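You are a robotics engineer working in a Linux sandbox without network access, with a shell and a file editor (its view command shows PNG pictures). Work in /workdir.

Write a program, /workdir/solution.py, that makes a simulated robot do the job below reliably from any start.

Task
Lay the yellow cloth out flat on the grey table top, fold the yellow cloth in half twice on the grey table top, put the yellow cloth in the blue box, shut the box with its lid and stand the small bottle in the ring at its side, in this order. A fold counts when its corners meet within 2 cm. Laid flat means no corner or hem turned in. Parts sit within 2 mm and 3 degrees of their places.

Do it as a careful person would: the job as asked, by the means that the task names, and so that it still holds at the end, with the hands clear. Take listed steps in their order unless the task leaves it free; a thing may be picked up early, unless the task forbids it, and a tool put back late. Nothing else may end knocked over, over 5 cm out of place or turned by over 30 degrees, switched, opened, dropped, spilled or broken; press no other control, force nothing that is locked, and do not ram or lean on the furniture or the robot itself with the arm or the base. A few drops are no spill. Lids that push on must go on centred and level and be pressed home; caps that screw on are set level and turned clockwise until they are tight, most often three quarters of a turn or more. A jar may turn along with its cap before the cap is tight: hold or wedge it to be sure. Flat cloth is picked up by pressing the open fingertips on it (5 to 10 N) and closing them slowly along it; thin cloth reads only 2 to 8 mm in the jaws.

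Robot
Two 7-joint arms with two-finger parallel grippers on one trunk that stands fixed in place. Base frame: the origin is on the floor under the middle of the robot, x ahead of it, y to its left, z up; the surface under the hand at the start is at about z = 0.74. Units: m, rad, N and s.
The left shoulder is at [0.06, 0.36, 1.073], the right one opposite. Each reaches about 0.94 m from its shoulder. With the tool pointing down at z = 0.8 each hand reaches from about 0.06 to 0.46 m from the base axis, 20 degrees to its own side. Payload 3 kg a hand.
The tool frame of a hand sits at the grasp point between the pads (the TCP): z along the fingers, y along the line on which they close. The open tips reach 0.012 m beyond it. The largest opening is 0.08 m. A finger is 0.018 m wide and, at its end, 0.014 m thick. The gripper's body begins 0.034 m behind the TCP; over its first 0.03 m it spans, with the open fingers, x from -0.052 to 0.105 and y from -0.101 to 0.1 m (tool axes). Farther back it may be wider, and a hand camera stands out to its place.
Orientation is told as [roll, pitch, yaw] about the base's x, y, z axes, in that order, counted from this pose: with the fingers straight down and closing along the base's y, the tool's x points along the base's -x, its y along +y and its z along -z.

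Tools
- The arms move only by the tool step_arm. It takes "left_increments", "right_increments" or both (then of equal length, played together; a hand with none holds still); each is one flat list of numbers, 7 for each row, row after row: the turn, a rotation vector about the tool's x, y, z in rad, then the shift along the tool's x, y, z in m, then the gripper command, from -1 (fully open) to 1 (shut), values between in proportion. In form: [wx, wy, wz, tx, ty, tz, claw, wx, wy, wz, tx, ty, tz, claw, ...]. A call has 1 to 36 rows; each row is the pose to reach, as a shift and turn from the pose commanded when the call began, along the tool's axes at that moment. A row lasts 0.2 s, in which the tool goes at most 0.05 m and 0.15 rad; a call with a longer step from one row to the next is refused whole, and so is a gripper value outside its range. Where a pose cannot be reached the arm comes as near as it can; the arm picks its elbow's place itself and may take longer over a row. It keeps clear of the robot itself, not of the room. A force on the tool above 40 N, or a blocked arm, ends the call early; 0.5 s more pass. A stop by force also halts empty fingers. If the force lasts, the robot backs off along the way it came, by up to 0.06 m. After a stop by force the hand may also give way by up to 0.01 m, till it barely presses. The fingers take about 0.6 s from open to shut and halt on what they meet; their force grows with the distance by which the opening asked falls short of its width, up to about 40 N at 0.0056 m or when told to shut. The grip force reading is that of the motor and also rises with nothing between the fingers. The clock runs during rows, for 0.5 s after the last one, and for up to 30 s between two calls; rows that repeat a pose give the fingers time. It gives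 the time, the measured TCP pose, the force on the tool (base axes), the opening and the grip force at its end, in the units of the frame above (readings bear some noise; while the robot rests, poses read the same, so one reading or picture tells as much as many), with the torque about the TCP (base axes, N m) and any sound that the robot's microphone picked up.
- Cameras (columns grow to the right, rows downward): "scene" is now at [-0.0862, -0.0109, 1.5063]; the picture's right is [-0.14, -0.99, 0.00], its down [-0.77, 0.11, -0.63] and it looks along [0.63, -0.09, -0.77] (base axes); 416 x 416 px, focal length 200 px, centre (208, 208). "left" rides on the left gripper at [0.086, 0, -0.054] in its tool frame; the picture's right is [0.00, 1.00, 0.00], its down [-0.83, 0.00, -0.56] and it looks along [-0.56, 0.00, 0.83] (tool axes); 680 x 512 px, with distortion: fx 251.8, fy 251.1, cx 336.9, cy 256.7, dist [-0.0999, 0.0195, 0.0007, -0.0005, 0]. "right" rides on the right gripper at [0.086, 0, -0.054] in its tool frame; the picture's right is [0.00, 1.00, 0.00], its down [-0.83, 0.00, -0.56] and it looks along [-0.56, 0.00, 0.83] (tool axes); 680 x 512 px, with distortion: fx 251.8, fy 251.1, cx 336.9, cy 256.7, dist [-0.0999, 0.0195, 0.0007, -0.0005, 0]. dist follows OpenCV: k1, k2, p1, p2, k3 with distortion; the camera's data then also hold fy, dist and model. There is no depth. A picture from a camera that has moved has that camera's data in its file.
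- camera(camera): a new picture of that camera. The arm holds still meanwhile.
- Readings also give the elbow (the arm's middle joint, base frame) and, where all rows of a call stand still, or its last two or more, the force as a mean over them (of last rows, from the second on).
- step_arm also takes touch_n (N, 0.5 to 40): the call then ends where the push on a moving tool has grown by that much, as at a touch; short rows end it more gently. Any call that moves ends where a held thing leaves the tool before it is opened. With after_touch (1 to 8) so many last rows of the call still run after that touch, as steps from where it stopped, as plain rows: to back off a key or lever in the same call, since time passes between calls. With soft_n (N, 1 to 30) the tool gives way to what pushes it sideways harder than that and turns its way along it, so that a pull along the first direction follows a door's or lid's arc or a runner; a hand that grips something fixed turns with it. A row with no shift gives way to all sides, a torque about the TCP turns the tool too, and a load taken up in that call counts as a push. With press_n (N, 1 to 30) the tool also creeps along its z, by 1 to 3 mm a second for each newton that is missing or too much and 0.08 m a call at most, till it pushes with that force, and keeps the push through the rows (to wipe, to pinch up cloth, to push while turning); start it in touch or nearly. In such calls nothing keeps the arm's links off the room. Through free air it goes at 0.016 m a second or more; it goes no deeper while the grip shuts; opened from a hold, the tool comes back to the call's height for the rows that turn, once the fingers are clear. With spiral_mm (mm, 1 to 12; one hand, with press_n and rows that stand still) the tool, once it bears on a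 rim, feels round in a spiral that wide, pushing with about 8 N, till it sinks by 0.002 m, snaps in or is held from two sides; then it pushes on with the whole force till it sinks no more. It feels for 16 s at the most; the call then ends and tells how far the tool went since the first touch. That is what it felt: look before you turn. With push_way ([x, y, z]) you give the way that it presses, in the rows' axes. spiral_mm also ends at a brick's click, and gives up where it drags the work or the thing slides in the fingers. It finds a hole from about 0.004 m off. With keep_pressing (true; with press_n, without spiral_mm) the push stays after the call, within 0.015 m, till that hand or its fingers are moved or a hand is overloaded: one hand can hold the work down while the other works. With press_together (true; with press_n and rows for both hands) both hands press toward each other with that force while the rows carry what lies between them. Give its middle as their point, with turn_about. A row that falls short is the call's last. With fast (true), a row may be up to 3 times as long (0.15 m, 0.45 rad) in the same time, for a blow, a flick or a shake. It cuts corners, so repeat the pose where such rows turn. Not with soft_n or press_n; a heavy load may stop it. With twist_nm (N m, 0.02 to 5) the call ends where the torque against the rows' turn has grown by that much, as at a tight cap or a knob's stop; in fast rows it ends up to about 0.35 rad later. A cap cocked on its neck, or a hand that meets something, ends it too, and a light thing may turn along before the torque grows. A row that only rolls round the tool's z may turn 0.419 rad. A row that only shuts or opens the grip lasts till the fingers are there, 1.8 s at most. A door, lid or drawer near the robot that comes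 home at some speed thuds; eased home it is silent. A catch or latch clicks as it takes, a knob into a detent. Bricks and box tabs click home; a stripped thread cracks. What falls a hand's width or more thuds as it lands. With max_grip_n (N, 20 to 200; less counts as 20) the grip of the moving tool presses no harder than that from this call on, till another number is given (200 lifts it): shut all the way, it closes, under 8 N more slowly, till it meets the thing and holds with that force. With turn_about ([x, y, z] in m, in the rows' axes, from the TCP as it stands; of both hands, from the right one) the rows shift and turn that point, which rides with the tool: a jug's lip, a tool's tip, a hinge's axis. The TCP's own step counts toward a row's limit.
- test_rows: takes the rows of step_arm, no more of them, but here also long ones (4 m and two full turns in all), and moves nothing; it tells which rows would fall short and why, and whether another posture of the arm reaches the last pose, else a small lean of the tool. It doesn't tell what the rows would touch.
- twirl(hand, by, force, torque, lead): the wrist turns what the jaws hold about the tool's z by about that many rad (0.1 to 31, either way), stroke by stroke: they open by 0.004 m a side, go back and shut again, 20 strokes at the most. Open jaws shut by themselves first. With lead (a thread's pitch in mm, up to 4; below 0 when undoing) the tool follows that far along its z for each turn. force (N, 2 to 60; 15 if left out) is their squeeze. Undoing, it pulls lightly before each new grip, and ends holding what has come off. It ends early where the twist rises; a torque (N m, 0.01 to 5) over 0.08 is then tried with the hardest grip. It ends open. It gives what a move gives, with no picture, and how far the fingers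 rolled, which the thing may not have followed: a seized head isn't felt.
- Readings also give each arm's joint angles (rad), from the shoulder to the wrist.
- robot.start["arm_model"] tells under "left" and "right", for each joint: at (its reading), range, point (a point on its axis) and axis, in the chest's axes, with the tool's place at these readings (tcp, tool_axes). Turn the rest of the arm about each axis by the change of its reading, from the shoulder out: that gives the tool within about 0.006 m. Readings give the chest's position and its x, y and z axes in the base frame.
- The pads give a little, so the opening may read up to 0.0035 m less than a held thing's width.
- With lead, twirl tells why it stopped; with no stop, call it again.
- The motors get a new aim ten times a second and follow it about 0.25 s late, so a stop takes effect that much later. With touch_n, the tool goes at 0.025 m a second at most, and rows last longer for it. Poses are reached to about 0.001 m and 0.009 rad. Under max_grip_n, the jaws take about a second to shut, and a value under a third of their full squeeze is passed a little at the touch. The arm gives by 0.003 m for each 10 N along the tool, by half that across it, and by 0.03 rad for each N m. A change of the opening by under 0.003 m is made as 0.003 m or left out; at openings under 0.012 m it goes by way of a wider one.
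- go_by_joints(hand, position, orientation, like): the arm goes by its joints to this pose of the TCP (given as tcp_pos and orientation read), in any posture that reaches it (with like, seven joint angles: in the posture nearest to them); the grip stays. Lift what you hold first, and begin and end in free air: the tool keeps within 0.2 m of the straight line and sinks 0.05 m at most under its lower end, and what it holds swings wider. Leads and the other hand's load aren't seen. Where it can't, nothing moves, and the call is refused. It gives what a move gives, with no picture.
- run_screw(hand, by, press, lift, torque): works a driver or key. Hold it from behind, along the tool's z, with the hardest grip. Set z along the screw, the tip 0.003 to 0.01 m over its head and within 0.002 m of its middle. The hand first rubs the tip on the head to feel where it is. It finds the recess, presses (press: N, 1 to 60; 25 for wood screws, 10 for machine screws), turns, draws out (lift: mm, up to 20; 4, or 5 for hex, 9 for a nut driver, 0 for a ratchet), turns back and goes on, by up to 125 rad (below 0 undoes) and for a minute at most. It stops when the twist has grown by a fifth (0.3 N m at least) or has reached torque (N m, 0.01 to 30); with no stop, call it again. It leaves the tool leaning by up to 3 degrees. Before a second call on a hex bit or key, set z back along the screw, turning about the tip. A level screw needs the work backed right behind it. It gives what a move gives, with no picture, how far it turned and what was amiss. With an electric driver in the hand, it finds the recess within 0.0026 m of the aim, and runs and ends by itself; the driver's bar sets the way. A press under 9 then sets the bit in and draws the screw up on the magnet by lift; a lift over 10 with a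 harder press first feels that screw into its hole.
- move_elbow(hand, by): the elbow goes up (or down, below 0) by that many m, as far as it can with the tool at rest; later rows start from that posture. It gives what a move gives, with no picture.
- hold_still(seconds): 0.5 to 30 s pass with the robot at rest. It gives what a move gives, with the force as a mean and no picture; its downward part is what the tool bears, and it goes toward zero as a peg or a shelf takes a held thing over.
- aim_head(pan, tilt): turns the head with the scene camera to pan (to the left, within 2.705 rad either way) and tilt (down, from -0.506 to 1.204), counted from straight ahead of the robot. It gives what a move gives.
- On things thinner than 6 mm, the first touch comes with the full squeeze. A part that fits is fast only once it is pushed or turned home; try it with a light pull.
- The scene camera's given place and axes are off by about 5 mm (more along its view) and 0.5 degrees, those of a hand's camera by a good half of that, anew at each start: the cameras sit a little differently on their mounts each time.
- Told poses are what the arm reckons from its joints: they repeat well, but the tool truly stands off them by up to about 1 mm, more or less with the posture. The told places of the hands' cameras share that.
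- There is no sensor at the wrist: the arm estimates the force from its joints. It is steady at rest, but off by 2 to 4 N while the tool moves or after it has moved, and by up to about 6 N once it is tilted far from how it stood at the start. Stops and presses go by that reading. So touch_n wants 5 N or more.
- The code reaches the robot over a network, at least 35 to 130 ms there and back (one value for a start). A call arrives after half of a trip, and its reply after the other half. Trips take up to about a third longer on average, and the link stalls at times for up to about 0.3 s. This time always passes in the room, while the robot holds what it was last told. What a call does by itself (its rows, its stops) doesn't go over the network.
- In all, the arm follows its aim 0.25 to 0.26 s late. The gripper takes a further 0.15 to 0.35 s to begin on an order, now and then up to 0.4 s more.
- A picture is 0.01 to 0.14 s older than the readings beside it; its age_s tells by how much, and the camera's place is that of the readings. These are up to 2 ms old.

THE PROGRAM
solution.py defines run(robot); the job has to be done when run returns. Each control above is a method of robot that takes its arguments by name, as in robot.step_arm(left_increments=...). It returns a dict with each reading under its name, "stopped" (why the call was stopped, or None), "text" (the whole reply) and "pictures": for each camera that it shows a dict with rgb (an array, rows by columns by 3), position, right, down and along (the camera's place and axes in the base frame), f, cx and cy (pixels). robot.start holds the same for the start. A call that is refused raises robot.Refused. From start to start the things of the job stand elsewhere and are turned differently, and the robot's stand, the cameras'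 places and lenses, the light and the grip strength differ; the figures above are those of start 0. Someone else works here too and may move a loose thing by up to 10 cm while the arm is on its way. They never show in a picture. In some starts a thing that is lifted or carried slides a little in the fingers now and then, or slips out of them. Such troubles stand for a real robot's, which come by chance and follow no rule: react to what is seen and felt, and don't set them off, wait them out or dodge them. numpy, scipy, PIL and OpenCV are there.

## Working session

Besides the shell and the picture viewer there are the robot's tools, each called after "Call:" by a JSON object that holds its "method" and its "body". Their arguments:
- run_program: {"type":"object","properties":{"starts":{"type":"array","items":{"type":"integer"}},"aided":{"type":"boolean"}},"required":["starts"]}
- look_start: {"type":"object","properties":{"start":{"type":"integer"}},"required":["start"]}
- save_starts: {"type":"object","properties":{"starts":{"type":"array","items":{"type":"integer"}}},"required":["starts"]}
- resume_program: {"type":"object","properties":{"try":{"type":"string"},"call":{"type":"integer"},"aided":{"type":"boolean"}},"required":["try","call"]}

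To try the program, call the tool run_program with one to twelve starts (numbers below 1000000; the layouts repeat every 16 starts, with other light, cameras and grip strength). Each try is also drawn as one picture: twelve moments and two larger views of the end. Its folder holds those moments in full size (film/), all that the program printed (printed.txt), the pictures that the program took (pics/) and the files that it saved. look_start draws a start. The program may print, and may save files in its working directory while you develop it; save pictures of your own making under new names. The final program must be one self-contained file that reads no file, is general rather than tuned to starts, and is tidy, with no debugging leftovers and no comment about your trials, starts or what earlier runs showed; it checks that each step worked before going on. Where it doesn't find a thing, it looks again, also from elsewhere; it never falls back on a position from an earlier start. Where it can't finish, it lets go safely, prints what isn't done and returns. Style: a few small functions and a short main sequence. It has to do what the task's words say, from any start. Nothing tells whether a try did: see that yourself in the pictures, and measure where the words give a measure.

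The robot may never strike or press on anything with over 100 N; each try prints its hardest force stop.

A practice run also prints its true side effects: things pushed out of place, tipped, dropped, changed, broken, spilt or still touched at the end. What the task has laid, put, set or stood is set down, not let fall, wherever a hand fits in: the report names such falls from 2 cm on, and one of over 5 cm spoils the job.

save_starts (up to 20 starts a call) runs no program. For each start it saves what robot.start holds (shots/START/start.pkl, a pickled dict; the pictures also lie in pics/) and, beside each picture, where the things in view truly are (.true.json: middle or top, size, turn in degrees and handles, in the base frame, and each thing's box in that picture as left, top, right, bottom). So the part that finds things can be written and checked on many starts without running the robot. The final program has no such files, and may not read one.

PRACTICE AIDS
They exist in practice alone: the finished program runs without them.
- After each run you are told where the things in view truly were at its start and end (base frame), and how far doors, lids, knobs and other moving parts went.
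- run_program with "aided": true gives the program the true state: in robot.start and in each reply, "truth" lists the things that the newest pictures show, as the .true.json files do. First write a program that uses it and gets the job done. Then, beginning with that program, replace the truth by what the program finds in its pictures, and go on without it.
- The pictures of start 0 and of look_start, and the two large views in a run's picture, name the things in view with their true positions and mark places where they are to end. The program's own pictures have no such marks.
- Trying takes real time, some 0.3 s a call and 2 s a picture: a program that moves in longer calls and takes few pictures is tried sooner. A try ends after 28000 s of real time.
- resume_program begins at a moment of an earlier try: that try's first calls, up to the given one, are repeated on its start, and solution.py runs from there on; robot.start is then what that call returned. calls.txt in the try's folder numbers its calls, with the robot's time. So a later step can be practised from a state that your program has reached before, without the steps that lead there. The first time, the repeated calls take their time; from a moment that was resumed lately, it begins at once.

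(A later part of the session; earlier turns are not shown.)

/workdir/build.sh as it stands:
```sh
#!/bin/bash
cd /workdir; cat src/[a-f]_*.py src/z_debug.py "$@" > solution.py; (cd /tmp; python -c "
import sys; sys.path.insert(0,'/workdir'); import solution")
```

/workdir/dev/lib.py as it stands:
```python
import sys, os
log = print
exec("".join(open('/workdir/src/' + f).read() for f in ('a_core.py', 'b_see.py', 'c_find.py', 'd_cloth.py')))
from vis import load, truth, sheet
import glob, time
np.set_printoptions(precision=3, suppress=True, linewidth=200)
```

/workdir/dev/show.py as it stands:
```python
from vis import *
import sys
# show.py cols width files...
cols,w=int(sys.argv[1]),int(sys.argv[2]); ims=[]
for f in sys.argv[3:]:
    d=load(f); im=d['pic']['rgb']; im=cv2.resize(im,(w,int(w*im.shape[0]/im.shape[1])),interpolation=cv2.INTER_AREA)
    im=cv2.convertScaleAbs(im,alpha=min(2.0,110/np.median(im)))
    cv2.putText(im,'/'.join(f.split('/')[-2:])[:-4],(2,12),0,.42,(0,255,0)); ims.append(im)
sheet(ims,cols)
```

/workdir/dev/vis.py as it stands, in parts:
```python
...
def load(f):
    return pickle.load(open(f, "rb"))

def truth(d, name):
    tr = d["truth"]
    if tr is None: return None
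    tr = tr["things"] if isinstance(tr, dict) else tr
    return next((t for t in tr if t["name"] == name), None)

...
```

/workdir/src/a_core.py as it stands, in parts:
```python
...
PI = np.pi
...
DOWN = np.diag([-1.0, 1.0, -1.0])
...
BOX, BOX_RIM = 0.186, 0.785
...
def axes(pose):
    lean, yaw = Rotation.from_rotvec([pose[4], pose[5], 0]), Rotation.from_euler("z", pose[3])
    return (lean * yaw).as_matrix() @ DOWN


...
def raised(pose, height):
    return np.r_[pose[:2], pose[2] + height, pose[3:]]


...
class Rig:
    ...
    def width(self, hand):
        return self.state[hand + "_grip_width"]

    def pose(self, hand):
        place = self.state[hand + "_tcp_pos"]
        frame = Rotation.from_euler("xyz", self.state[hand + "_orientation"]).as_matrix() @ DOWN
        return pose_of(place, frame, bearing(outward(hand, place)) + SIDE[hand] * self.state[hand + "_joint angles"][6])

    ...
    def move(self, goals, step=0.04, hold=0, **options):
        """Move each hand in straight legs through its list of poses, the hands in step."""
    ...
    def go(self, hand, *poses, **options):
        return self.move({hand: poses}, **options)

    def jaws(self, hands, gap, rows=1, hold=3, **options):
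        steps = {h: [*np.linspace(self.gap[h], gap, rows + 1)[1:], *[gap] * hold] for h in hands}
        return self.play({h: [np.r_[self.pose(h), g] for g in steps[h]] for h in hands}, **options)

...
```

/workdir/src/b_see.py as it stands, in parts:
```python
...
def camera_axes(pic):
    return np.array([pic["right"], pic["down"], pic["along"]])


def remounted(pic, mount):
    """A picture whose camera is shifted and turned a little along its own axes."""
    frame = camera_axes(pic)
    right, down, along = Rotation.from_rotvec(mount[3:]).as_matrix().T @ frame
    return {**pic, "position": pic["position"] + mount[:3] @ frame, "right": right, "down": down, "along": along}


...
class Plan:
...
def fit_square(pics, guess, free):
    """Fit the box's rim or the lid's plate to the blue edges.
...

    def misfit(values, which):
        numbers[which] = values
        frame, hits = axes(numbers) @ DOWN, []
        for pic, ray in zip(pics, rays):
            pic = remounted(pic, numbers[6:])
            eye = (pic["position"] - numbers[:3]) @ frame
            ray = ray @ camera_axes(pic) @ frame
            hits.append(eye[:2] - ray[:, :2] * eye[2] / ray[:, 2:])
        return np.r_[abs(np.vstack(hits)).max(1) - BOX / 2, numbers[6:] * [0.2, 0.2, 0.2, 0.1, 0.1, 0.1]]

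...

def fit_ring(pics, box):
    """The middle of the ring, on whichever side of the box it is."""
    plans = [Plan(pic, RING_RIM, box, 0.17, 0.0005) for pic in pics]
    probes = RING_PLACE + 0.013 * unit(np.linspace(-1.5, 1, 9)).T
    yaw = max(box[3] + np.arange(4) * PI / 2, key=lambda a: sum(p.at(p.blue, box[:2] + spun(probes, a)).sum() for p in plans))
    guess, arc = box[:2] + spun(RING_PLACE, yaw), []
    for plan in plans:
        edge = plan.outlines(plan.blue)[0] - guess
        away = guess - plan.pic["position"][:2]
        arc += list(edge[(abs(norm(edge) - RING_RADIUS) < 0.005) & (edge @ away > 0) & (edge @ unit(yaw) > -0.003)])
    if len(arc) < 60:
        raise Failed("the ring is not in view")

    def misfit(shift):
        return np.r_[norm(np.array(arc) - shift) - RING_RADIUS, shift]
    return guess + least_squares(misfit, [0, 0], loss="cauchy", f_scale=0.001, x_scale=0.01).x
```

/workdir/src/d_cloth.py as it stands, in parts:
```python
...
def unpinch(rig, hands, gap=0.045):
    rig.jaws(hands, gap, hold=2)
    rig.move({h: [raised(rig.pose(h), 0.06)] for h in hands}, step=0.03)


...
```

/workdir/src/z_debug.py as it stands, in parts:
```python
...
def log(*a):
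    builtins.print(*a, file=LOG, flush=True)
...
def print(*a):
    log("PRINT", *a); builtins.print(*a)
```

```bash
cd /workdir && for s in 0 2 5 7 13 14; do echo "== $s"; grep -E "^box" runs/015_start$s/log.txt; done; for r in 011_start1 011_start2 011_start3 011_start4 011_start8 011_start11; do grep -E "^box" runs/$r/log.txt; done; head -c 1500 runs/015_start0/calls.txt
cat > dev/pinches.py <<'E'
import sys,re
for run in sys.argv[1:]:
    L=open(f'/workdir/runs/{run}/log.txt').read().split('\n'); print('==',run)
    rows=[]
    for l in L+['']:
        if re.match(r't=\S+ pinch ',l): rows.append(l)
        elif rows:
            if len(rows)>=4:
                out=[]
                for r in rows[-4:]:
                    t=float(r.split()[0][2:])
                    out.append((t,re.findall(r'([LR]) \[ ?(\S+) +(\S+) +(\S+) +(\S+).*?F=\[.*?, .*?, (.*?)\] w=(\S+) gf=(\S+)',r),'STOP' in r))
                s='t=%.0f dt=%.1f'%(out[-1][0],out[-2][0]-out[-3][0])
                for k in range(len(out[-1][1])):
                    a,b,c=out[-3][1][k],out[-2][1][k],out[-1][1][k]
                    s+=f' | {a[0]} ({a[1]},{a[2]}) z={a[3]} Fz={a[5]} shut z={b[3]} w={b[6]} gf={b[7]} up w={c[6]} gf={c[7]}'
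                print(s,'STOP' if any(o[2] for o in out) else '', l[:40] if l.startswith('PRINT') else '')
            rows=[]
E
python dev/pinches.py 015_start{0,2,5,7,13,14}
```

```text
== 0
box [ 0.376  -0.6644  0.785  -0.3332  0.      0.    ] [-0.0078 -0.0004  0.0036  0.0052  0.0552 -0.0911] 0.8532258064516127
== 2
box [ 0.4235 -0.6115  0.785   0.1409  0.      0.    ] [-0.0108  0.0014 -0.0006 -0.0015  0.059  -0.0844] 0.9032258064516129
== 5
box [ 0.4047 -0.6694  0.785  -0.0626  0.      0.    ] [-0.0005  0.0018 -0.0022 -0.0052  0.0083 -0.0015] 0.9161290322580644
== 7
box [ 0.3647 -0.7006  0.785   0.086   0.      0.    ] [ 0.      0.0011 -0.0014 -0.0007 -0.0037 -0.    ] 0.9225806451612903
== 13
box [ 0.4141 -0.7035  0.785   0.0122  0.      0.    ] [ 0.0007  0.001  -0.0037 -0.0053  0.0016  0.0045] 0.9120967741935483
== 14
box [ 0.4187 -0.6198  0.785   0.1693  0.      0.    ] [-0.0121  0.0021  0.0029 -0.002   0.0969 -0.1518] 0.8749999999999999
box [ 0.4191 -0.6207  0.785   0.1048  0.      0.    ] [-0.0072  0.0018  0.0025 -0.0017  0.0613 -0.0977] 0.8774193548387096
box [ 0.3811 -0.6673  0.785  -0.0597  0.      0.    ] [ 0.001  -0.0013  0.0022 -0.0019  0.0022 -0.0002] 0.9387096774193546
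box [ 0.3819 -0.6671  0.788  -0.0605  0.      0.    ] [-0.0001  0.0017  0.0006  0.0068  0.0004  0.0014] 0.95
box [ 0.4226 -0.6123  0.785   0.0406  0.      0.    ] [-0.0016  0.0008 -0.0012 -0.0023  0.0002 -0.0007] 0.9040322580645159
box [ 0.4388 -0.6909  0.785  -0.1455  0.      0.    ] [-0.0023  0.0008  0.0004  0.0023  0.0017  0.0079] 0.9193548387096774
box [ 0.4383 -0.6905  0.788  -0.1486  0.      0.    ] [-0.0009  0.0005  0.0003  0.0019  0.0028  0.0009] 0.9370967741935483
box [ 0.3748 -0.5887  0.785   0.148   0.      0.    ] [ 0.0017  0.002   0.0008 -0.0029  0.0052 -0.0029] 0.8870967741935483
box [ 0.3749 -0.5885  0.788  -0.0368  0.      0.    ] [ 0.0156  0.0024  0.0012  0.0025 -0.104   0.1506] 0.9298387096774193
box [ 0.3747 -0.5886  0.788   0.1464  0.      0.    ] [ 0.0003  0.0008  0.      0.003  -0.     -0.0011] 0.9314516129032256
box [ 0.4631 -0.6585  0.785   0.7207  0.      0.    ] [ 0.0012  0.0004 -0.0035 -0.0034 -0.0013  0.0039] 0.6991935483870967
box [ 0.4638 -0.6563  0.788   0.7227  0.      0.    ] [ 0.0015  0.0007  0.0003  0.0031 -0.0028 -0.0056] 0.7233870967741935
box [ 0.3722 -0.6717  0.785  -0.0025  0.      0.    ] [-0.0019  0.0016  0.0002 -0.0122  0.0099 -0.0006] 0.9153225806451613
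box [ 0.3742 -0.6692  0.788  -0.0054  0.      0.    ] [ 0.0008  0.0018  0.001   0.0068 -0.003  -0.0016] 0.9491935483870966
1 1.1 s aim_head
2 4.5 s step_arm
3 6.7 s go_by_joints
4 9.1 s step_arm
5 9.2 s camera
6 11.4 s step_arm
7 12.9 s step_arm
8 13.0 s camera
9 16.0 s step_arm
10 16.0 s camera
11 19.0 s step_arm
12 19.1 s camera
13 22.0 s step_arm
14 22.1 s camera
15 25.1 s step_arm
16 25.1 s camera
17 26.5 s step_arm
18 26.6 s camera
19 30.3 s step_arm
20 32.2 s step_arm
21 36.0 s step_arm
22 38.0 s step_arm
23 39.9 s step_arm
24 40.6 s step_arm
25 42.4 s step_arm
26 43.4 s step_arm
27 44.3 s step_arm
28 47.9 s step_arm
29 48.6 s step_arm
30 48.7 s camera
31 52.4 s step_arm
32 54.5 s step_arm
33 58.2 s step_arm
34 60.2 s step_arm
35 62.7 s step_arm
36 63.5 s step_arm
37 67.8 s step_arm
38 67.9 s camera
39 74.5 s step_arm
40 76.1 s step_arm
41 77.0 s step_arm
42 80.6 s step_arm
43 81.5 s step_arm
44 82.9 s go_by_joints
45 85.2 s step_arm
46 85.3 s camera
47 90.5 s step_arm
48 94.2 s step_arm
49 96.2 s step_arm
50 103.2 s step_arm
51 103.9 s step_arm
52 109.9 s step_arm
53 110.8 s step_arm
54 111.8 s step_arm
55 115.2 s step_arm
56 117.7 s step_arm
57 117.7 s camera
58 122.2 s step_arm
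59 125.8 s step_arm
60 127.7 s step_arm
61 135.1 s step_arm
62 136.0 s step_arm
63 138.9 s step_arm
64 140.9 s step_arm
65 142.1 s step_arm
66 142.1 s camera
67 144.1 s step_arm
68 147.8 s step_arm
69 149.4 s step_arm
70 150.3 s step_arm
71 151.3 s step_arm
72 154.4 s step_arm
73 155.4 s step_arm
74 158.6 s step_arm
75 158.6 s camera
76 163.5 s step_arm
77 167.3 s step_arm
78 169.2 s step_arm
79 177.0 s step_arm
8== 015_start0
t=41 dt=1.9 | R (0.551,-0.483) z=0.756 Fz=8.9 shut z=0.756 w=0.0 gf=31 up w=0.0 gf=30  PRINT Cloth: the pinch caught no cloth
t=64 dt=2.5 | R (0.548,-0.324) z=0.758 Fz=8.6 shut z=0.758 w=0.0043 gf=40 up w=0.0042 gf=40  
t=104 dt=7.0 | L (0.684,0.112) z=0.758 Fz=8.4 shut z=0.758 w=0.0006 gf=3 up w=0.0 gf=0 | R (0.706,-0.124) z=0.755 Fz=9.1 shut z=0.756 w=0.0066 gf=15 up w=0.0043 gf=6  PRINT Cloth: the pinch caught no cloth
t=136 dt=7.4 | L (0.688,0.115) z=0.758 Fz=8.9 shut z=0.758 w=0.0045 gf=11 up w=0.0043 gf=10 | R (0.704,-0.136) z=0.755 Fz=8.4 shut z=0.756 w=0.0086 gf=23 up w=0.0052 gf=9  
t=178 dt=7.8 | L (0.762,0.178) z=0.757 Fz=8.4 shut z=0.757 w=0.0046 gf=13 up w=0.0041 gf=11 | R (0.631,-0.012) z=0.755 Fz=9.1 shut z=0.755 w=0.004 gf=40 up w=0.0039 gf=40  
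t=214 dt=3.1 | L (0.644,0.102) z=0.756 Fz=9.3 shut z=0.756 w=0.0041 gf=40 up w=0.0041 gf=40 | R (0.698,-0.135) z=0.756 Fz=8.8 shut z=0.756 w=0.004 gf=40 up w=0.004 gf=40  
t=252 dt=3.1 | L (0.618,0.118) z=0.756 Fz=8.7 shut z=0.756 w=0.0042 gf=40 up w=0.0042 gf=40 | R (0.618,-0.119) z=0.756 Fz=10.5 shut z=0.756 w=0.0043 gf=40 up w=0.0043 gf=40  
t=287 dt=6.8 | R (0.644,-0.132) z=0.76 Fz=8.8 shut z=0.761 w=0.0033 gf=8 up w=0.0031 gf=7  
== 015_start2
t=45 dt=6.8 | R (0.637,-0.433) z=0.76 Fz=8.5 shut z=0.76 w=0.0037 gf=14 up w=0.0034 gf=13  
t=93 dt=5.9 | L (0.657,0.09) z=0.755 Fz=9.1 shut z=0.756 w=0.0039 gf=41 up w=0.0039 gf=41 | R (0.686,-0.2) z=0.757 Fz=9.7 shut z=0.756 w=0.0042 gf=41 up w=0.0042 gf=41  
t=134 dt=2.6 | R (0.733,-0.016) z=0.758 Fz=8.4 shut z=0.758 w=0.004 gf=41 up w=0.004 gf=41  
t=170 dt=1.9 | L (0.762,0.036) z=0.761 Fz=4.1 shut z=0.76 w=0.0347 gf=0 up w=0.0227 gf=1 | R (0.694,-0.2) z=0.76 Fz=0.4 shut z=0.756 w=0.0349 gf=0 up w=0.0226 gf=0 STOP PRINT Cloth: stopped in row 1 (left hand
t=193 dt=1.9 | L (0.762,0.039) z=0.761 Fz=2.8 shut z=0.76 w=0.0347 gf=0 up w=0.0226 gf=2 | R (0.693,-0.196) z=0.76 Fz=1.7 shut z=0.756 w=0.0347 gf=1 up w=0.022 gf=1 STOP PRINT Cloth: stopped in row 1 (left hand
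t=222 dt=6.5 | L (0.76,0.04) z=0.759 Fz=8.4 shut z=0.759 w=0.0072 gf=19 up w=0.0067 gf=16 | R (0.692,-0.194) z=0.756 Fz=8.2 shut z=0.756 w=0.005 gf=10 up w=0.005 gf=10  
t=269 dt=11.6 | L (0.828,0.201) z=0.755 Fz=9.5 shut z=0.756 w=0.0039 gf=7 up w=0.0032 gf=4 | R (0.717,-0.019) z=0.756 Fz=8.3 shut z=0.756 w=0.005 gf=12 up w=0.0048 gf=12  
t=315 dt=6.9 | R (0.674,-0.13) z=0.759 Fz=7.9 shut z=0.756 w=0.0018 gf=2 up w=0.0 gf=32 STOP PRINT Cloth: stopped in row 1 (right han
== 015_start5
t=45 dt=3.0 | R (0.602,-0.444) z=0.76 Fz=8.2 shut z=0.76 w=0.0 gf=18 up w=0.0 gf=17 STOP PRINT Cloth: stopped in row 1 (right han
t=69 dt=2.8 | R (0.542,-0.484) z=0.756 Fz=7.7 shut z=0.756 w=0.0047 gf=22 up w=0.0046 gf=22  
t=117 dt=7.1 | L (0.729,0.107) z=0.756 Fz=9.1 shut z=0.756 w=0.007 gf=10 up w=0.004 gf=3 | R (0.671,-0.063) z=0.761 Fz=8.5 shut z=0.76 w=0.0049 gf=22 up w=0.0047 gf=22  
t=151 dt=2.3 | R (0.732,-0.022) z=0.766 Fz=8.3 shut z=0.765 w=0.0082 gf=10 up w=0.0078 gf=10 STOP 
t=191 dt=7.0 | L (0.679,0.114) z=0.76 Fz=8.7 shut z=0.761 w=0.0068 gf=8 up w=0.0047 gf=22 | R (0.785,-0.078) z=0.757 Fz=9.4 shut z=0.757 w=0.0074 gf=14 up w=0.0044 gf=21  
t=229 dt=4.2 | L (0.725,0.16) z=0.756 Fz=8.2 shut z=0.756 w=0.0042 gf=22 up w=0.0042 gf=22 | R (0.698,-0.086) z=0.756 Fz=9.4 shut z=0.756 w=0.0044 gf=22 up w=0.0044 gf=22  
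t=268 dt=2.5 | L (0.686,0.121) z=0.756 Fz=8.0 shut z=0.756 w=0.0044 gf=22 up w=0.0042 gf=22 | R (0.664,-0.125) z=0.756 Fz=9.8 shut z=0.756 w=0.0044 gf=22 up w=0.0042 gf=21  
t=307 dt=3.1 | L (0.666,0.124) z=0.756 Fz=8.2 shut z=0.756 w=0.0044 gf=22 up w=0.0044 gf=22 | R (0.688,-0.122) z=0.756 Fz=8.6 shut z=0.756 w=0.0074 gf=14 up w=0.0074 gf=13  
== 015_start7
t=53 dt=7.2 | R (0.598,-0.331) z=0.758 Fz=9.0 shut z=0.758 w=0.0065 gf=12 up w=0.0049 gf=26  
t=93 dt=7.7 | L (0.625,0.133) z=0.758 Fz=2.2 shut z=0.756 w=0.0041 gf=25 up w=0.0041 gf=25 | R (0.588,-0.134) z=0.772 Fz=8.0 shut z=0.756 w=0.0005 gf=0 up w=0.0005 gf=0 STOP PRINT Cloth: the pinch caught no cloth
t=118 dt=3.0 | L (0.62,0.139) z=0.756 Fz=8.9 shut z=0.755 w=0.0043 gf=25 up w=0.0043 gf=25 | R (0.59,-0.129) z=0.756 Fz=8.6 shut z=0.756 w=0.0083 gf=14 up w=0.0058 gf=7  
t=155 dt=2.6 | L (0.641,0.018) z=0.756 Fz=8.9 shut z=0.755 w=0.0045 gf=26 up w=0.0043 gf=25 | R (0.751,-0.199) z=0.755 Fz=9.4 shut z=0.756 w=0.0041 gf=25 up w=0.0041 gf=25  
t=197 dt=3.4 | L (0.615,0.122) z=0.756 Fz=7.7 shut z=0.756 w=0.0041 gf=25 up w=0.0041 gf=25 | R (0.613,-0.117) z=0.756 Fz=8.6 shut z=0.755 w=0.0043 gf=25 up w=0.0043 gf=25  
t=234 dt=7.2 | R (0.644,0.11) z=0.758 Fz=9.4 shut z=0.759 w=0.0061 gf=11 up w=0.0047 gf=25  
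t=275 dt=7.6 | L (0.74,0.065) z=0.756 Fz=8.9 shut z=0.756 w=0.0 gf=20 up w=0.0 gf=19 | R (0.638,-0.128) z=0.763 Fz=9.0 shut z=0.763 w=0.0068 gf=10 up w=0.0061 gf=9 STOP PRINT Cloth: stopped in row 1 (left hand
t=305 dt=7.2 | L (0.746,0.061) z=0.756 Fz=8.2 shut z=0.756 w=0.004 gf=25 up w=0.004 gf=25 | R (0.642,-0.134) z=0.763 Fz=9.4 shut z=0.763 w=0.0063 gf=10 up w=0.0047 gf=25  
== 015_start13
t=49 dt=2.8 | R (0.512,-0.444) z=0.757 Fz=8.4 shut z=0.757 w=0.0 gf=18 up w=0.0 gf=17  PRINT Cloth: the pinch caught no cloth
t=72 dt=2.8 | R (0.518,-0.452) z=0.757 Fz=8.2 shut z=0.757 w=0.0037 gf=22 up w=0.0 gf=17 STOP PRINT Cloth: stopped in row 1 (right han
t=96 dt=3.0 | R (0.522,-0.458) z=0.757 Fz=7.2 shut z=0.757 w=0.0041 gf=22 up w=0.0041 gf=22  
t=139 dt=2.8 | L (0.665,0.11) z=0.758 Fz=9.5 shut z=0.759 w=0.0041 gf=22 up w=0.003 gf=22 | R (0.62,-0.123) z=0.758 Fz=8.5 shut z=0.758 w=0.0041 gf=22 up w=0.0041 gf=22  
t=180 dt=3.0 | L (0.662,0.112) z=0.756 Fz=8.8 shut z=0.757 w=0.0041 gf=22 up w=0.0041 gf=22 | R (0.613,-0.132) z=0.756 Fz=8.2 shut z=0.756 w=0.0041 gf=22 up w=0.0041 gf=22  
t=230 dt=7.6 | L (0.616,0.123) z=0.756 Fz=9.2 shut z=0.756 w=0.0044 gf=22 up w=0.0041 gf=22 | R (0.633,-0.122) z=0.756 Fz=8.7 shut z=0.756 w=0.0067 gf=12 up w=0.0067 gf=12  
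t=267 dt=3.0 | L (0.624,0.1) z=0.756 Fz=8.9 shut z=0.756 w=0.0041 gf=22 up w=0.0041 gf=22 | R (0.652,-0.145) z=0.756 Fz=8.6 shut z=0.756 w=0.0041 gf=22 up w=0.0041 gf=22  
t=308 dt=3.4 | L (0.616,0.12) z=0.756 Fz=8.1 shut z=0.756 w=0.0044 gf=22 up w=0.0044 gf=22 | R (0.613,-0.119) z=0.756 Fz=8.2 shut z=0.756 w=0.0044 gf=22 up w=0.0044 gf=22  
== 015_start14
t=59 dt=2.8 | R (0.612,-0.449) z=0.756 Fz=8.2 shut z=0.756 w=0.0 gf=33 up w=0.0 gf=33 STOP PRINT Cloth: stopped in row 1 (right han
t=83 dt=2.8 | R (0.566,-0.294) z=0.758 Fz=8.5 shut z=0.758 w=0.0043 gf=42 up w=0.0043 gf=42  
t=119 dt=2.0 | L (0.576,0.017) z=0.76 Fz=0.0 shut z=0.756 w=0.035 gf=0 up w=0.0103 gf=0 | R (0.668,-0.132) z=0.762 Fz=6.0 shut z=0.761 w=0.035 gf=1 up w=0.0108 gf=2 STOP PRINT Cloth: stopped in row 2 (right han
t=151 dt=7.0 | R (0.739,-0.017) z=0.756 Fz=9.0 shut z=0.756 w=0.0038 gf=17 up w=0.0038 gf=17  
t=195 dt=2.0 | L (0.686,0.121) z=0.761 Fz=1.8 shut z=0.758 w=0.0348 gf=0 up w=0.0115 gf=5 | R (0.78,-0.138) z=0.76 Fz=-0.2 shut z=0.756 w=0.035 gf=1 up w=0.0108 gf=0 STOP PRINT Cloth: stopped in row 2 (left hand
t=222 dt=2.0 | L (0.694,0.122) z=0.76 Fz=3.5 shut z=0.758 w=0.0348 gf=0 up w=0.011 gf=4 | R (0.776,-0.143) z=0.76 Fz=0.5 shut z=0.755 w=0.035 gf=1 up w=0.0113 gf=2 STOP PRINT Cloth: stopped in row 2 (left hand
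t=250 dt=3.1 | L (0.7,0.124) z=0.758 Fz=10.1 shut z=0.758 w=0.0077 gf=25 up w=0.0072 gf=23 | R (0.778,-0.144) z=0.756 Fz=8.8 shut z=0.756 w=0.005 gf=43 up w=0.005 gf=43  
t=294 dt=7.0 | L (0.627,0.001) z=0.756 Fz=9.7 shut z=0.756 w=0.0031 gf=11 up w=0.0029 gf=10 | R (0.761,-0.193) z=0.757 Fz=8.5 shut z=0.758 w=0.0041 gf=26 up w=0.0041 gf=26  
```

```bash
cd /workdir && sed -E 's/ E=\[[^]]*\] q=\[[^]]*\]//g' runs/015_start2/log.txt | awk '/^t=1(5[5-9]|6|7)/||/PRINT/' | cut -c1-330; echo;  sed -E 's/ E=\[[^]]*\] q=\[[^]]*\]//g' runs/015_start14/log.txt | awk '/^t=(5[0-9]|11[0-9])\./||/PRINT/' | cut -c1-330; grep -n "def pinch" -A14 dev/old/*.py | head -60
```

```text
t=155.0 view_cloth R [ 0.714  0.101  0.9    0.006  0.049 -0.066] F=[0.6, 1.2, -1.4] w=0.0445 gf=0 
t=157.3 view_cloth R [ 0.653 -0.072  1.05  -0.002  0.002 -0.005] F=[0.0, 1.9, -2.0] w=0.0798 gf=0 
t=162.9 pinch L [ 0.761  0.036  0.821 -1.872 -0.     0.   ] F=[-0.3, -0.6, -0.2] w=0.0347 gf=0 R [ 0.693 -0.202  0.821  1.267 -0.006  0.004] F=[0.0, 1.0, -0.8] w=0.0348 gf=0 
t=166.7 pinch L [ 0.762  0.036  0.761 -1.872 -0.002  0.001] F=[-0.1, -0.7, 4.1] w=0.0347 gf=0 R [ 0.694 -0.2    0.76   1.277  0.003 -0.003] F=[0.1, 0.8, 0.4] w=0.0348 gf=0 
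t=168.6 pinch L [ 0.763  0.036  0.76  -1.873 -0.003 -0.001] F=[-1.7, -1.4, 9.2] w=0.0347 gf=0 R [ 0.694 -0.2    0.756  1.277  0.004 -0.001] F=[-0.1, 0.0, 9.0] w=0.0349 gf=0 
t=169.9 pinch L [ 0.763  0.036  0.761 -1.873 -0.008 -0.002] F=[1.2, -0.5, 3.3] w=0.0227 gf=1 R [ 0.694 -0.199  0.757  1.279  0.007 -0.   ] F=[-2.5, 2.9, 4.6] w=0.0226 gf=0 STOP stopped in row 1 (left hand): the held thing left the tool; the commanded pose is now the 
PRINT Cloth: stopped in row 1 (left hand): the held thing left the tool
t=171.5 unpinch L [ 0.764  0.036  0.761 -1.873 -0.008 -0.003] F=[1.1, -0.1, 3.3] w=0.0445 gf=0 R [ 0.694 -0.199  0.757  1.279  0.007 -0.   ] F=[-0.9, 3.4, 3.0] w=0.0445 gf=0 
t=172.6 unpinch L [ 0.763  0.036  0.819 -1.873 -0.008 -0.003] F=[1.3, 0.2, 1.9] w=0.0447 gf=0 R [ 0.694 -0.2    0.816  1.278  0.007 -0.002] F=[0.9, 2.5, -0.4] w=0.0445 gf=0 
t=173.7 park L [ 0.763  0.037  0.9   -1.873 -0.008 -0.002] F=[0.1, -0.8, 0.2] w=0.0447 gf=0 R [ 0.695 -0.2    0.899  1.279  0.007 -0.   ] F=[0.4, 0.8, -0.1] w=0.0445 gf=0 
t=177.3 park L [ 0.55   0.42   1.05   0.001 -0.     0.   ] F=[-0.1, -0.1, 0.5] w=0.0798 gf=0 R [ 0.55  -0.42   1.05   0.005  0.004 -0.005] F=[1.0, 2.3, -0.6] w=0.0775 gf=0 
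PRINT Cloth: stopped in row 1 (left hand): the held thing left the tool
PRINT Cloth: stopped in row 1 (right hand): the held thing left the tool
PRINT the cloth would not lie as it should

t=53.5 pinch R [ 0.612 -0.449  0.76   0.895 -0.002 -0.004] F=[-1.1, -0.7, 1.2] w=0.035 gf=0 
t=55.5 pinch R [ 0.612 -0.449  0.756  0.895 -0.001 -0.006] F=[-0.5, -0.3, 8.2] w=0.035 gf=0 
t=58.3 pinch R [ 0.613 -0.449  0.756  0.892 -0.    -0.005] F=[-1.7, -0.2, 8.3] w=0.0 gf=33 
t=59.2 pinch R [ 0.611 -0.449  0.766  0.89   0.002 -0.001] F=[-0.6, 0.0, -1.4] w=0.0 gf=33 STOP stopped in row 1 (right hand): the held thing left the tool; the commanded pose is now the
PRINT Cloth: stopped in row 1 (right hand): the held thing left the tool
t=111.0 pinch L [ 0.575  0.018  0.82  -1.07  -0.001  0.005] F=[1.0, -0.2, 0.0] w=0.035 gf=0 R [ 0.666 -0.133  0.821  2.066 -0.005 -0.001] F=[0.0, -0.1, -0.9] w=0.035 gf=0 
t=114.8 pinch L [ 0.576  0.017  0.76  -1.075 -0.001  0.002] F=[1.6, 1.9, 0.0] w=0.035 gf=0 R [ 0.668 -0.132  0.762  2.066  0.004 -0.   ] F=[-1.5, -0.4, 6.0] w=0.0353 gf=0 
t=116.8 pinch L [ 0.577  0.016  0.756 -1.075 -0.003 -0.004] F=[-1.4, 1.1, 9.4] w=0.035 gf=0 R [ 0.668 -0.131  0.761  2.068  0.002  0.001] F=[-1.0, -1.3, 8.3] w=0.035 gf=1 
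t=118.8 pinch L [ 0.577  0.016  0.757 -1.075 -0.002 -0.006] F=[0.6, 2.9, 2.6] w=0.0103 gf=0 R [ 0.668 -0.132  0.762  2.066 -0.     0.   ] F=[-1.2, -0.8, 3.3] w=0.0108 gf=2 STOP stopped in row 2 (right hand): the held thing left the tool; the commanded pose is now the
PRINT Cloth: stopped in row 2 (right hand): the held thing left the tool
PRINT Cloth: stopped in row 2 (left hand): the held thing left the tool
PRINT Cloth: stopped in row 2 (left hand): the held thing left the tool
PRINT Cloth: stopped in row 5 (left hand): the held thing left the tool
PRINT the cloth would not lie as it should
dev/old/e2.py:5:def pinch(g, h, xy, yaw, w=0.04, force=7, n=8):
dev/old/e2.py-6-    R = ori(0, 0, yaw)
dev/old/e2.py-7-    g.move({h: [([*xy, 0.85], R, claw_for(w)), ([*xy, 0.765], R)]}); g.say("above")
dev/old/e2.py-8-    g.go(h, [*xy, 0.745], R, step=0.005, touch_n=5); g.say("touch")
dev/old/e2.py-9-    p, R = g.pose(h)
dev/old/e2.py-10-    g.play({h: [(p, R, c) for c in list(np.linspace(claw_for(w), 1, n)) + [1, 1, 1]]}, press_n=force); g.say("pinched")
dev/old/e2.py-11-
dev/old/e2.py-12-def run(robot):
dev/old/e2.py-13-    t = time.time()
dev/old/e2.py-14-    g = Rig(robot)
dev/old/e2.py-15-    g.truth = robot.start["truth"]
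dev/old/e2.py-16-    g.go("right", [0.55, -0.41, 1.0], ori(0, .594, 0))
dev/old/e2.py-17-    g.shot("right", "cloth")
dev/old/e2.py-18-    cl = g.thing("yellow cloth")
dev/old/e2.py-19-    c = np.array(cl["own_corners"][2]); m = np.array(cl["centre"])
--
dev/old/e5.py:9:def pinch(g, at, gap=0.035, force=8, rows=3):
dev/old/e5.py-10-    g.move({h: [np.r_[p[:2], 0.82, p[3:6], gap], np.r_[p[:2], 0.764, p[3:6]]] for h, p in at.items()}); g.say("above")
dev/old/e5.py-11-    g.play({h: [np.r_[g.pose(h), gap]] * 5 for h in at}, press_n=force); g.say("press")
dev/old/e5.py-12-    g.jaws({h: 0 for h in at}, rows=rows, hold=1, press_n=force); g.say("pinched")
dev/old/e5.py-13-
dev/old/e5.py-14-def top(g, tag, h="right", x=0.76, y=0.0):
dev/old/e5.py-15-    o = OTHER[h]
dev/old/e5.py-16-    g.move({h: [np.r_[g.pose(h)[:2], 0.85, g.pose(h)[3:]], np.r_[x + 0.05, y + SIDE[h] * 0.06, 0.96, 0, 0.1, -SIDE[h] * 0.7, 0.08]],
dev/old/e5.py-17-            o: [np.r_[g.pose(o)[:2], 0.85, g.pose(o)[3:]], np.r_[own(o, 0.62, -0.33, 1.0, 0, 0.2, 0.7), 0.08]]}); g.say("look")
dev/old/e5.py-18-    g.shot(h, tag)
dev/old/e5.py-19-
dev/old/e5.py-20-def drape(L, s, k):
dev/old/e5.py-21-    a = k * s
dev/old/e5.py-22-    h = np.sqrt(a * a + (L - s) ** 2) - a
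dev/old/e5.py-23-    return s + a * np.arccosh(1 + h / a), h
--
dev/old/tbl.py:9:def pinch(g, at, gap=0.035, force=8, rows=3, z=0.764):
dev/old/tbl.py-10-    g.move({h: [np.r_[p[:2], 0.82, p[3:6], gap], np.r_[p[:2], z, p[3:6]]] for h, p in at.items()}); g.say("above")
dev/old/tbl.py-11-    g.play({h: [np.r_[g.pose(h), gap]] * 5 for h in at}, press_n=force); g.say("press")
dev/old/tbl.py-12-    g.jaws({h: 0 for h in at}, rows=rows, hold=1, press_n=force); g.say("pinched")
dev/old/tbl.py-13-
dev/old/tbl.py-14-def top(g, tag, h="right", x=0.66, y=0.0):
dev/old/tbl.py-15-    g.go(h, np.r_[g.pose(h)[:2], 0.85, g.pose(h)[3:]], np.r_[x, y + SIDE[h] * 0.02, 0.95, 0, 0, 0, 0.08]); g.say("look")
dev/old/tbl.py-16-    g.shot(h, tag)
dev/old/tbl.py-17-
dev/old/tbl.py-18-def drape(L, s, k):
dev/old/tbl.py-19-    a = k * s
dev/old/tbl.py-20-    h = np.sqrt(a * a + (L - s) ** 2) - a
dev/old/tbl.py-21-    return s + a * np.arccosh(1 + h / a), h
dev/old/tbl.py-22-
```

```bash
cd /workdir && for s in 0 7 13; do echo == $s; grep -E "view_cloth .* 0.9[89]|view_cloth .* 1.0$|^ROUND|^measures|FOLD" runs/015_start$s/log.txt | cut -c1-200; grep camera runs/015_start$s/calls.txt | tr '\n' ';'; echo; done; cd dev; python show.py 2 680 ../runs/015_start7/*fold*.pkl ../runs/015_start7/s01[6-7]*view*.pkl; ls ../runs/015_start7/*.pkl | tail -12
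```

```text
== 0
ROUND 0 0 26.5
measures [0.1678 0.2221] [0.0553 0.0087 0.0209 0.0117] 0.0287 [0.1676 0.009 ] [ 0.5004 -0.4089]
ROUND 1 0 48.6
measures [0.1768 0.2218] [0.055  0.0091 0.0182 0.0185] 0.0307 [0.1765 0.0101] [ 0.5028 -0.4099]
ROUND 2 0 85.2
measures [0.1682 0.3172] [0.0337 0.0602 0.0318 0.02  ] 0.0434 [0.1679 0.0101] [ 0.6494 -0.0305]
ROUND 3 0 117.7
measures [0.1604 0.3202] [0.034  0.0629 0.0239 0.0218] 0.0418 [0.1604 0.0018] [ 0.6517 -0.027 ]
ROUND 4 0 158.6
measures [0.2767 0.2767] [0.0074 0.0043 0.1433 0.0151] 0.054 [ 0.2288 -0.1557] [0.7885 0.0199]
ROUND 5 0 200.4
measures [0.225  0.2902] [0.0156 0.0095 0.013  0.0038] 0.0598 [0.2206 0.0444] [0.75   0.0059]
  shot 17 right box_cloth-view_cloth [[0.846, -0.164, 0.743], [0.577, -0.127, 0.743], [0.605, 0.142, 0.743], [0.876, 0.11, 0.753]] 1.0
ROUND 6 0 238.8
measures [0.277  0.2808] [0.0087 0.0069 0.0029 0.0023] 0.0753 [ 0.277  -0.0021] [ 0.7295 -0.0053]
FOLD {'left': array([0.593, 0.134]), 'right': array([ 0.593, -0.136])} {'left': array([0.768 , 0.1039]), 'right': array([ 0.745 , -0.1511])}
ROUND 7 1 267.6
measures [0.126  0.2869] [0.0038 0.0097 0.0066 0.0049] 0.0341 [ 0.1259 -0.0064] [ 0.6867 -0.0163]
measures [0.126  0.2869] [0.0038 0.0097 0.0066 0.0049] 0.0341 [ 0.1259 -0.0064] [ 0.6867 -0.0163]
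5 9.2 s camera;8 13.0 s camera;10 16.0 s camera;12 19.1 s camera;14 22.1 s camera;16 25.1 s camera;18 26.6 s camera;30 48.7 s camera;38 67.9 s camera;46 85.3 s camera;57 117.7 s camera;66 142.1 s camera;75 158.6 s camera;84 183.9 s camera;93 200.5 s camera;102 219.6 s camera;112 238.9 s camera;119 254.5 s camera;120 254.5 s camera;128 267.6 s camera;137 297.9 s camera;
== 7
ROUND 0 0 31.8
measures [0.1866 0.234 ] [0.0559 0.0363 0.0162 0.0083] 0.0342 [0.1831 0.0359] [ 0.5526 -0.4301]
ROUND 1 0 73.2
measures [0.1821 0.3439] [0.0342 0.0711 0.0791 0.0205] 0.0417 [ 0.1814 -0.0158] [ 0.664  -0.0188]
ROUND 2 0 103.5
measures [0.1837 0.3459] [0.0402 0.0618 0.0869 0.0142] 0.0421 [ 0.1832 -0.0142] [ 0.6645 -0.0158]
ROUND 3 0 140.8
measures [0.2259 0.2928] [0.016  0.0105 0.1039 0.0227] 0.0471 [0.2043 0.0965] [ 0.7653 -0.0489]
  shot 14 right box_cloth-view_cloth [[0.862, -0.134, 0.748], [0.587, -0.133, 0.743], [0.588, 0.14, 0.743], [0.863, 0.143, 0.743]] 0.98
ROUND 4 0 183.0
measures [0.2797 0.282 ] [0.0053 0.0056 0.0052 0.0038] 0.0767 [ 0.2797 -0.0021] [0.7278 0.0001]
FOLD {'left': array([0.591, 0.139]), 'right': array([ 0.588, -0.134])} {'left': array([0.755 , 0.1359]), 'right': array([ 0.751 , -0.1371])}
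ROUND 5 1 213.3
measures [0.1326 0.2921] [0.0073 0.0074 0.0115 0.0104] 0.0364 [0.1326 0.0007] [ 0.684  -0.0022]
measures [0.1326 0.2921] [0.0073 0.0074 0.0115 0.0104] 0.0364 [0.1326 0.0007] [ 0.684  -0.0022]
ROUND 6 0 255.5
measures [0.1602 0.2963] [0.05   0.0333 0.0282 0.0141] 0.0328 [ 0.1441 -0.0699] [ 0.642  -0.0105]
ROUND 7 0 285.9
measures [0.1672 0.2835] [0.0195 0.0447 0.0318 0.0068] 0.0334 [ 0.1593 -0.0507] [ 0.6612 -0.0181]
5 10.5 s camera;9 17.4 s camera;11 20.6 s camera;13 23.7 s camera;15 26.8 s camera;17 30.3 s camera;19 31.9 s camera;27 57.2 s camera;34 73.2 s camera;46 103.6 s camera;55 124.3 s camera;64 140.9 s camera;73 161.5 s camera;84 183.1 s camera;91 199.3 s camera;92 199.4 s camera;100 213.4 s camera;108 239.9 s camera;115 255.6 s camera;126 286.0 s camera;135 312.1 s camera;
== 13
ROUND 0 0 32.9
measures [0.174 0.248] [0.028  0.0439 0.0242 0.0602] 0.0317 [0.174 0.   ] [ 0.47   -0.3864]
ROUND 1 0 57.2
measures [0.176 0.253] [0.0314 0.0449 0.0238 0.0598] 0.033 [0.176 0.   ] [ 0.469  -0.3909]
ROUND 2 0 80.8
measures [0.177 0.257] [0.0358 0.0399 0.0246 0.0588] 0.0342 [0.177 0.   ] [ 0.4695 -0.3944]
ROUND 3 0 124.2
measures [0.1769 0.3463] [0.0706 0.0514 0.1004 0.0068] 0.0394 [ 0.1739 -0.0326] [ 0.6969 -0.0484]
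ROUND 4 0 164.7
measures [0.2107 0.2823] [0.0035 0.0734 0.0146 0.0052] 0.0509 [ 0.2068 -0.0407] [ 0.7133 -0.0256]
ROUND 5 0 210.9
measures [0.279 0.283] [0.0042 0.0206 0.005  0.0099] 0.0754 [0.279 0.   ] [ 0.7275 -0.0015]
ROUND 6 0 252.8
measures [0.2525 0.2887] [0.0111 0.0092 0.0286 0.0023] 0.0647 [0.2513 0.0251] [ 0.7324 -0.0095]
  shot 19 right box_cloth-view_cloth [[0.857, -0.139, 0.743], [0.861, 0.138, 0.744], [0.593, 0.137, 0.743], [0.59, -0.135, 0.743]] 0.98
ROUND 7 0 293.1
measures [0.2769 0.2826] [0.0073 0.0073 0.0045 0.0071] 0.0762 [ 0.2769 -0.0026] [ 0.724  -0.0015]
FOLD {'left': array([0.592, 0.136]), 'right': array([ 0.588, -0.135])} {'left': array([0.764 , 0.1367]), 'right': array([ 0.751 , -0.1393])}
5 10.1 s camera;9 17.4 s camera;11 20.6 s camera;13 23.8 s camera;16 28.2 s camera;18 31.5 s camera;20 33.0 s camera;32 57.3 s camera;44 80.9 s camera;52 104.0 s camera;59 124.2 s camera;68 145.3 s camera;78 164.8 s camera;87 185.5 s camera;97 211.0 s camera;106 235.0 s camera;115 252.9 s camera;124 272.8 s camera;134 293.1 s camera;141 310.2 s camera;142 310.4 s camera;
../runs/015_start7/s010_right_box_cloth-view_cloth.pkl
../runs/015_start7/s011_scene_spread-hanging_length.pkl
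../runs/015_start7/s012_right_box_cloth-view_cloth.pkl
../runs/015_start7/s013_scene_spread-hanging_length.pkl
../runs/015_start7/s014_right_box_cloth-view_cloth.pkl
../runs/015_start7/s015_left_box_cloth-fold.pkl
../runs/015_start7/s016_right_box_cloth-fold.pkl
../runs/015_start7/s017_right_box_cloth-view_cloth.pkl
../runs/015_start7/s018_left_drag_out-hanging_length.pkl
../runs/015_start7/s019_right_box_cloth-view_cloth.pkl
../runs/015_start7/s020_right_box_cloth-view_cloth.pkl
../runs/015_start7/s021_scene_spread-hanging_length.pkl
```

View /tmp/m.png

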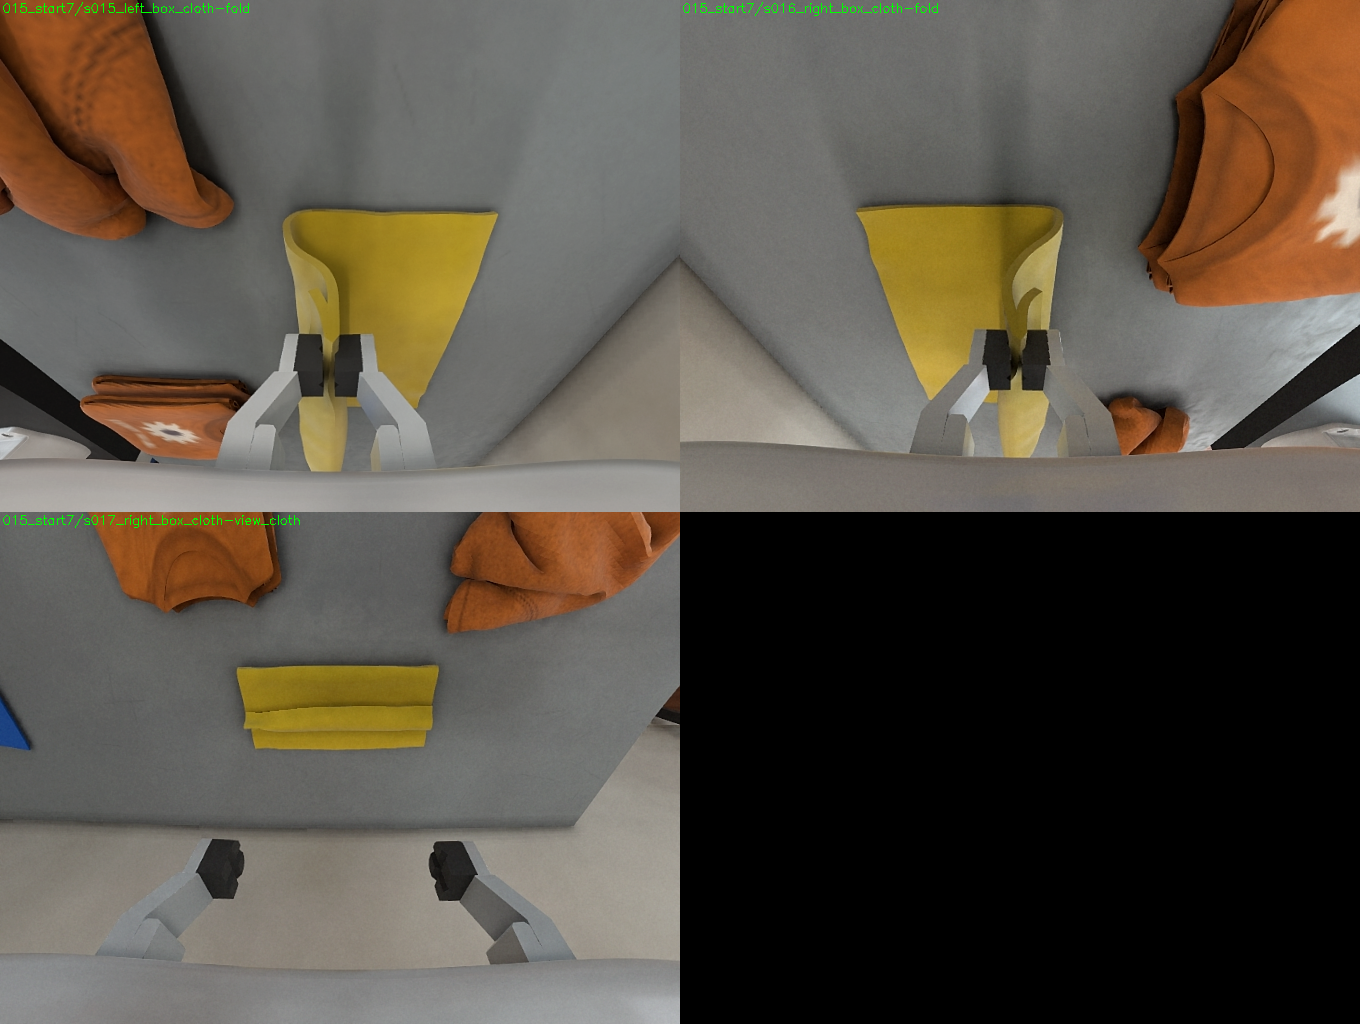

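```bash
cd /workdir && python - <<'E'
import re
p='src/b_see.py'; s=open(p).read()
old=s[s.index("    def misfit(values, which):"):s.index("def fit_ring")]
new='''    def misfit(values, which, scale):
        numbers[which] = values
        frame, hits = axes(numbers) @ DOWN, []
        for pic, ray in zip(pics, rays):
            pic = remounted(pic, numbers[6:])
            eye = (pic["position"] - numbers[:3]) @ frame
            ray = ray @ camera_axes(pic) @ frame
            hits.append(eye[:2] - ray[:, :2] * eye[2] / ray[:, 2:])
        off = (abs(np.vstack(hits)).max(1) - BOX / 2) / scale
        return np.r_[scale * np.sign(off) * np.sqrt(np.log1p(off ** 2)), numbers[6:] * [0.3, 0.3, 0.3, 0.2, 0.2, 0.2]]

    for scale, which in stages:
        left_over = misfit(least_squares(misfit, numbers[which], args=(which, scale), x_scale=0.01).x, which, scale)
    return numbers[:6], numbers[6:], (abs(left_over) < 0.00085).sum() * 0.0018 / (4 * BOX * len(pics))


'''
s=s.replace(old,new); open(p,'w').write(s)
E
cat > dev/t6.py <<'E'
from lib import *
import re
for run in ['015_start0','015_start2','015_start14','015_start5','015_start7','015_start13','011_start4','011_start8','011_start1']:
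    fs=sorted(glob.glob(f'../runs/{run}/s*measure_box*.pkl'))[:3]
    ds=[load(f) for f in fs]; pics=[d['pic'] for d in ds]
    t=truth(ds[0],'blue box')
    t0=time.time(); box,mount,share=fit_square(pics,np.r_[ds[0]['pose']['right'][:2],BOX_RIM],range(6,12))
    print(run,np.round(box[:2],4),round(np.degrees(box[3]),1),np.round(mount*1000,1),round(share,2),{k:v for k,v in t.items() if k in('centre','yaw','top')},round(time.time()-t0,1))
E
cd dev; python t6.py
```

```text
015_start0 [ 0.375 -0.665] -24.9 [ 0.1 -1.9  3.   1.5  0.2 -5.1] 0.85 {'centre': [0.367, -0.68, 0.762], 'yaw': -115.0} 0.1
015_start2 [ 0.423 -0.612] 2.3 [-2.4  0.5 -1.  -3.1  3.1  0.5] 0.91 {'centre': [0.423, -0.631, 0.762], 'yaw': -88.0} 0.1
015_start14 [ 0.418 -0.622] -0.5 [ 1.5  0.9  2.2 -3.8  0.4 -2. ] 0.88 {'centre': [0.419, -0.639, 0.762], 'yaw': -91.0} 0.1
015_start5 [ 0.405 -0.669] -3.9 [ 0.2  1.9 -2.2 -5.   4.8  2.3] 0.91 {'centre': [0.403, -0.686, 0.762], 'yaw': -94.0} 0.1
015_start7 [ 0.365 -0.701] 5.0 [-0.2  1.1 -1.3 -0.4 -2.4 -1.1] 0.92 {'centre': [0.367, -0.717, 0.762], 'yaw': -85.0} 0.1
015_start13 [ 0.414 -0.704] 0.8 [ 0.5  1.1 -3.8 -5.1  3.   2.4] 0.91 {'centre': [0.417, -0.723, 0.762], 'yaw': -89.0} 0.1
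011_start4 [ 0.375 -0.589] 8.2 [ 2.2  2.   0.8 -3.1  2.5  0.2] 0.88 {'centre': [0.377, -0.606, 0.762], 'yaw': -82.0} 0.1
011_start8 [ 0.463 -0.658] 41.5 [ 0.9  0.5 -3.5 -3.1  0.4  1.1] 0.69 {'centre': [0.45, -0.644, 0.762], 'yaw': 132.0} 0.1
011_start1 [ 0.381 -0.667] -3.5 [ 1.  -1.3  2.2 -1.9  2.   0.8] 0.94 {'centre': [0.381, -0.685, 0.762], 'yaw': -94.0} 0.1
```

```bash
cd /workdir && cat > dev/e12.py <<'E'
OFFSET = []; ROUNDS = 8
def run(robot):
    g = Rig(robot)
    log(g.state["text"][:300])
    h = "right"
    for k, (rows, gap) in enumerate([(1, .035), (2, .035), (3, .035), (6, .035), (1, .035), (2, .035), (3, .035), (6, .035), (1, .025), (2, .025), (1, .02), (1, .035), (2, .035), (3, .035)]):
        p = np.r_[0.70 + 0.007 * k, -0.02 + 0.003 * k, 0.76, PI / 2 * (k % 2), 0, 0]
        try:
            g.move({h: [np.r_[p[:2], 0.79, p[3:], gap], np.r_[p[:2], 0.762, p[3:]]]})
            g.jaws([h], gap, hold=6, press_n=9); t = g.state["clock"]
            g.jaws([h], 0, rows=rows, hold=1, press_n=9)
            log("RES", rows, gap, "dt %.1f" % (g.state["clock"] - t), g.width(h), g.state["right_grip_force"], g.state["text"].split("\n")[0][:300])
            g.go(h, raised(g.pose(h), 0.015))
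            log("RES   up", g.width(h), g.state["right_grip_force"])
            g.go(h, raised(g.pose(h), -0.008))
        except Failed as why:
            log("RES", rows, gap, why)
        unpinch(g, [h])
E
./build.sh dev/e12.py
```

```text
(no output)
```

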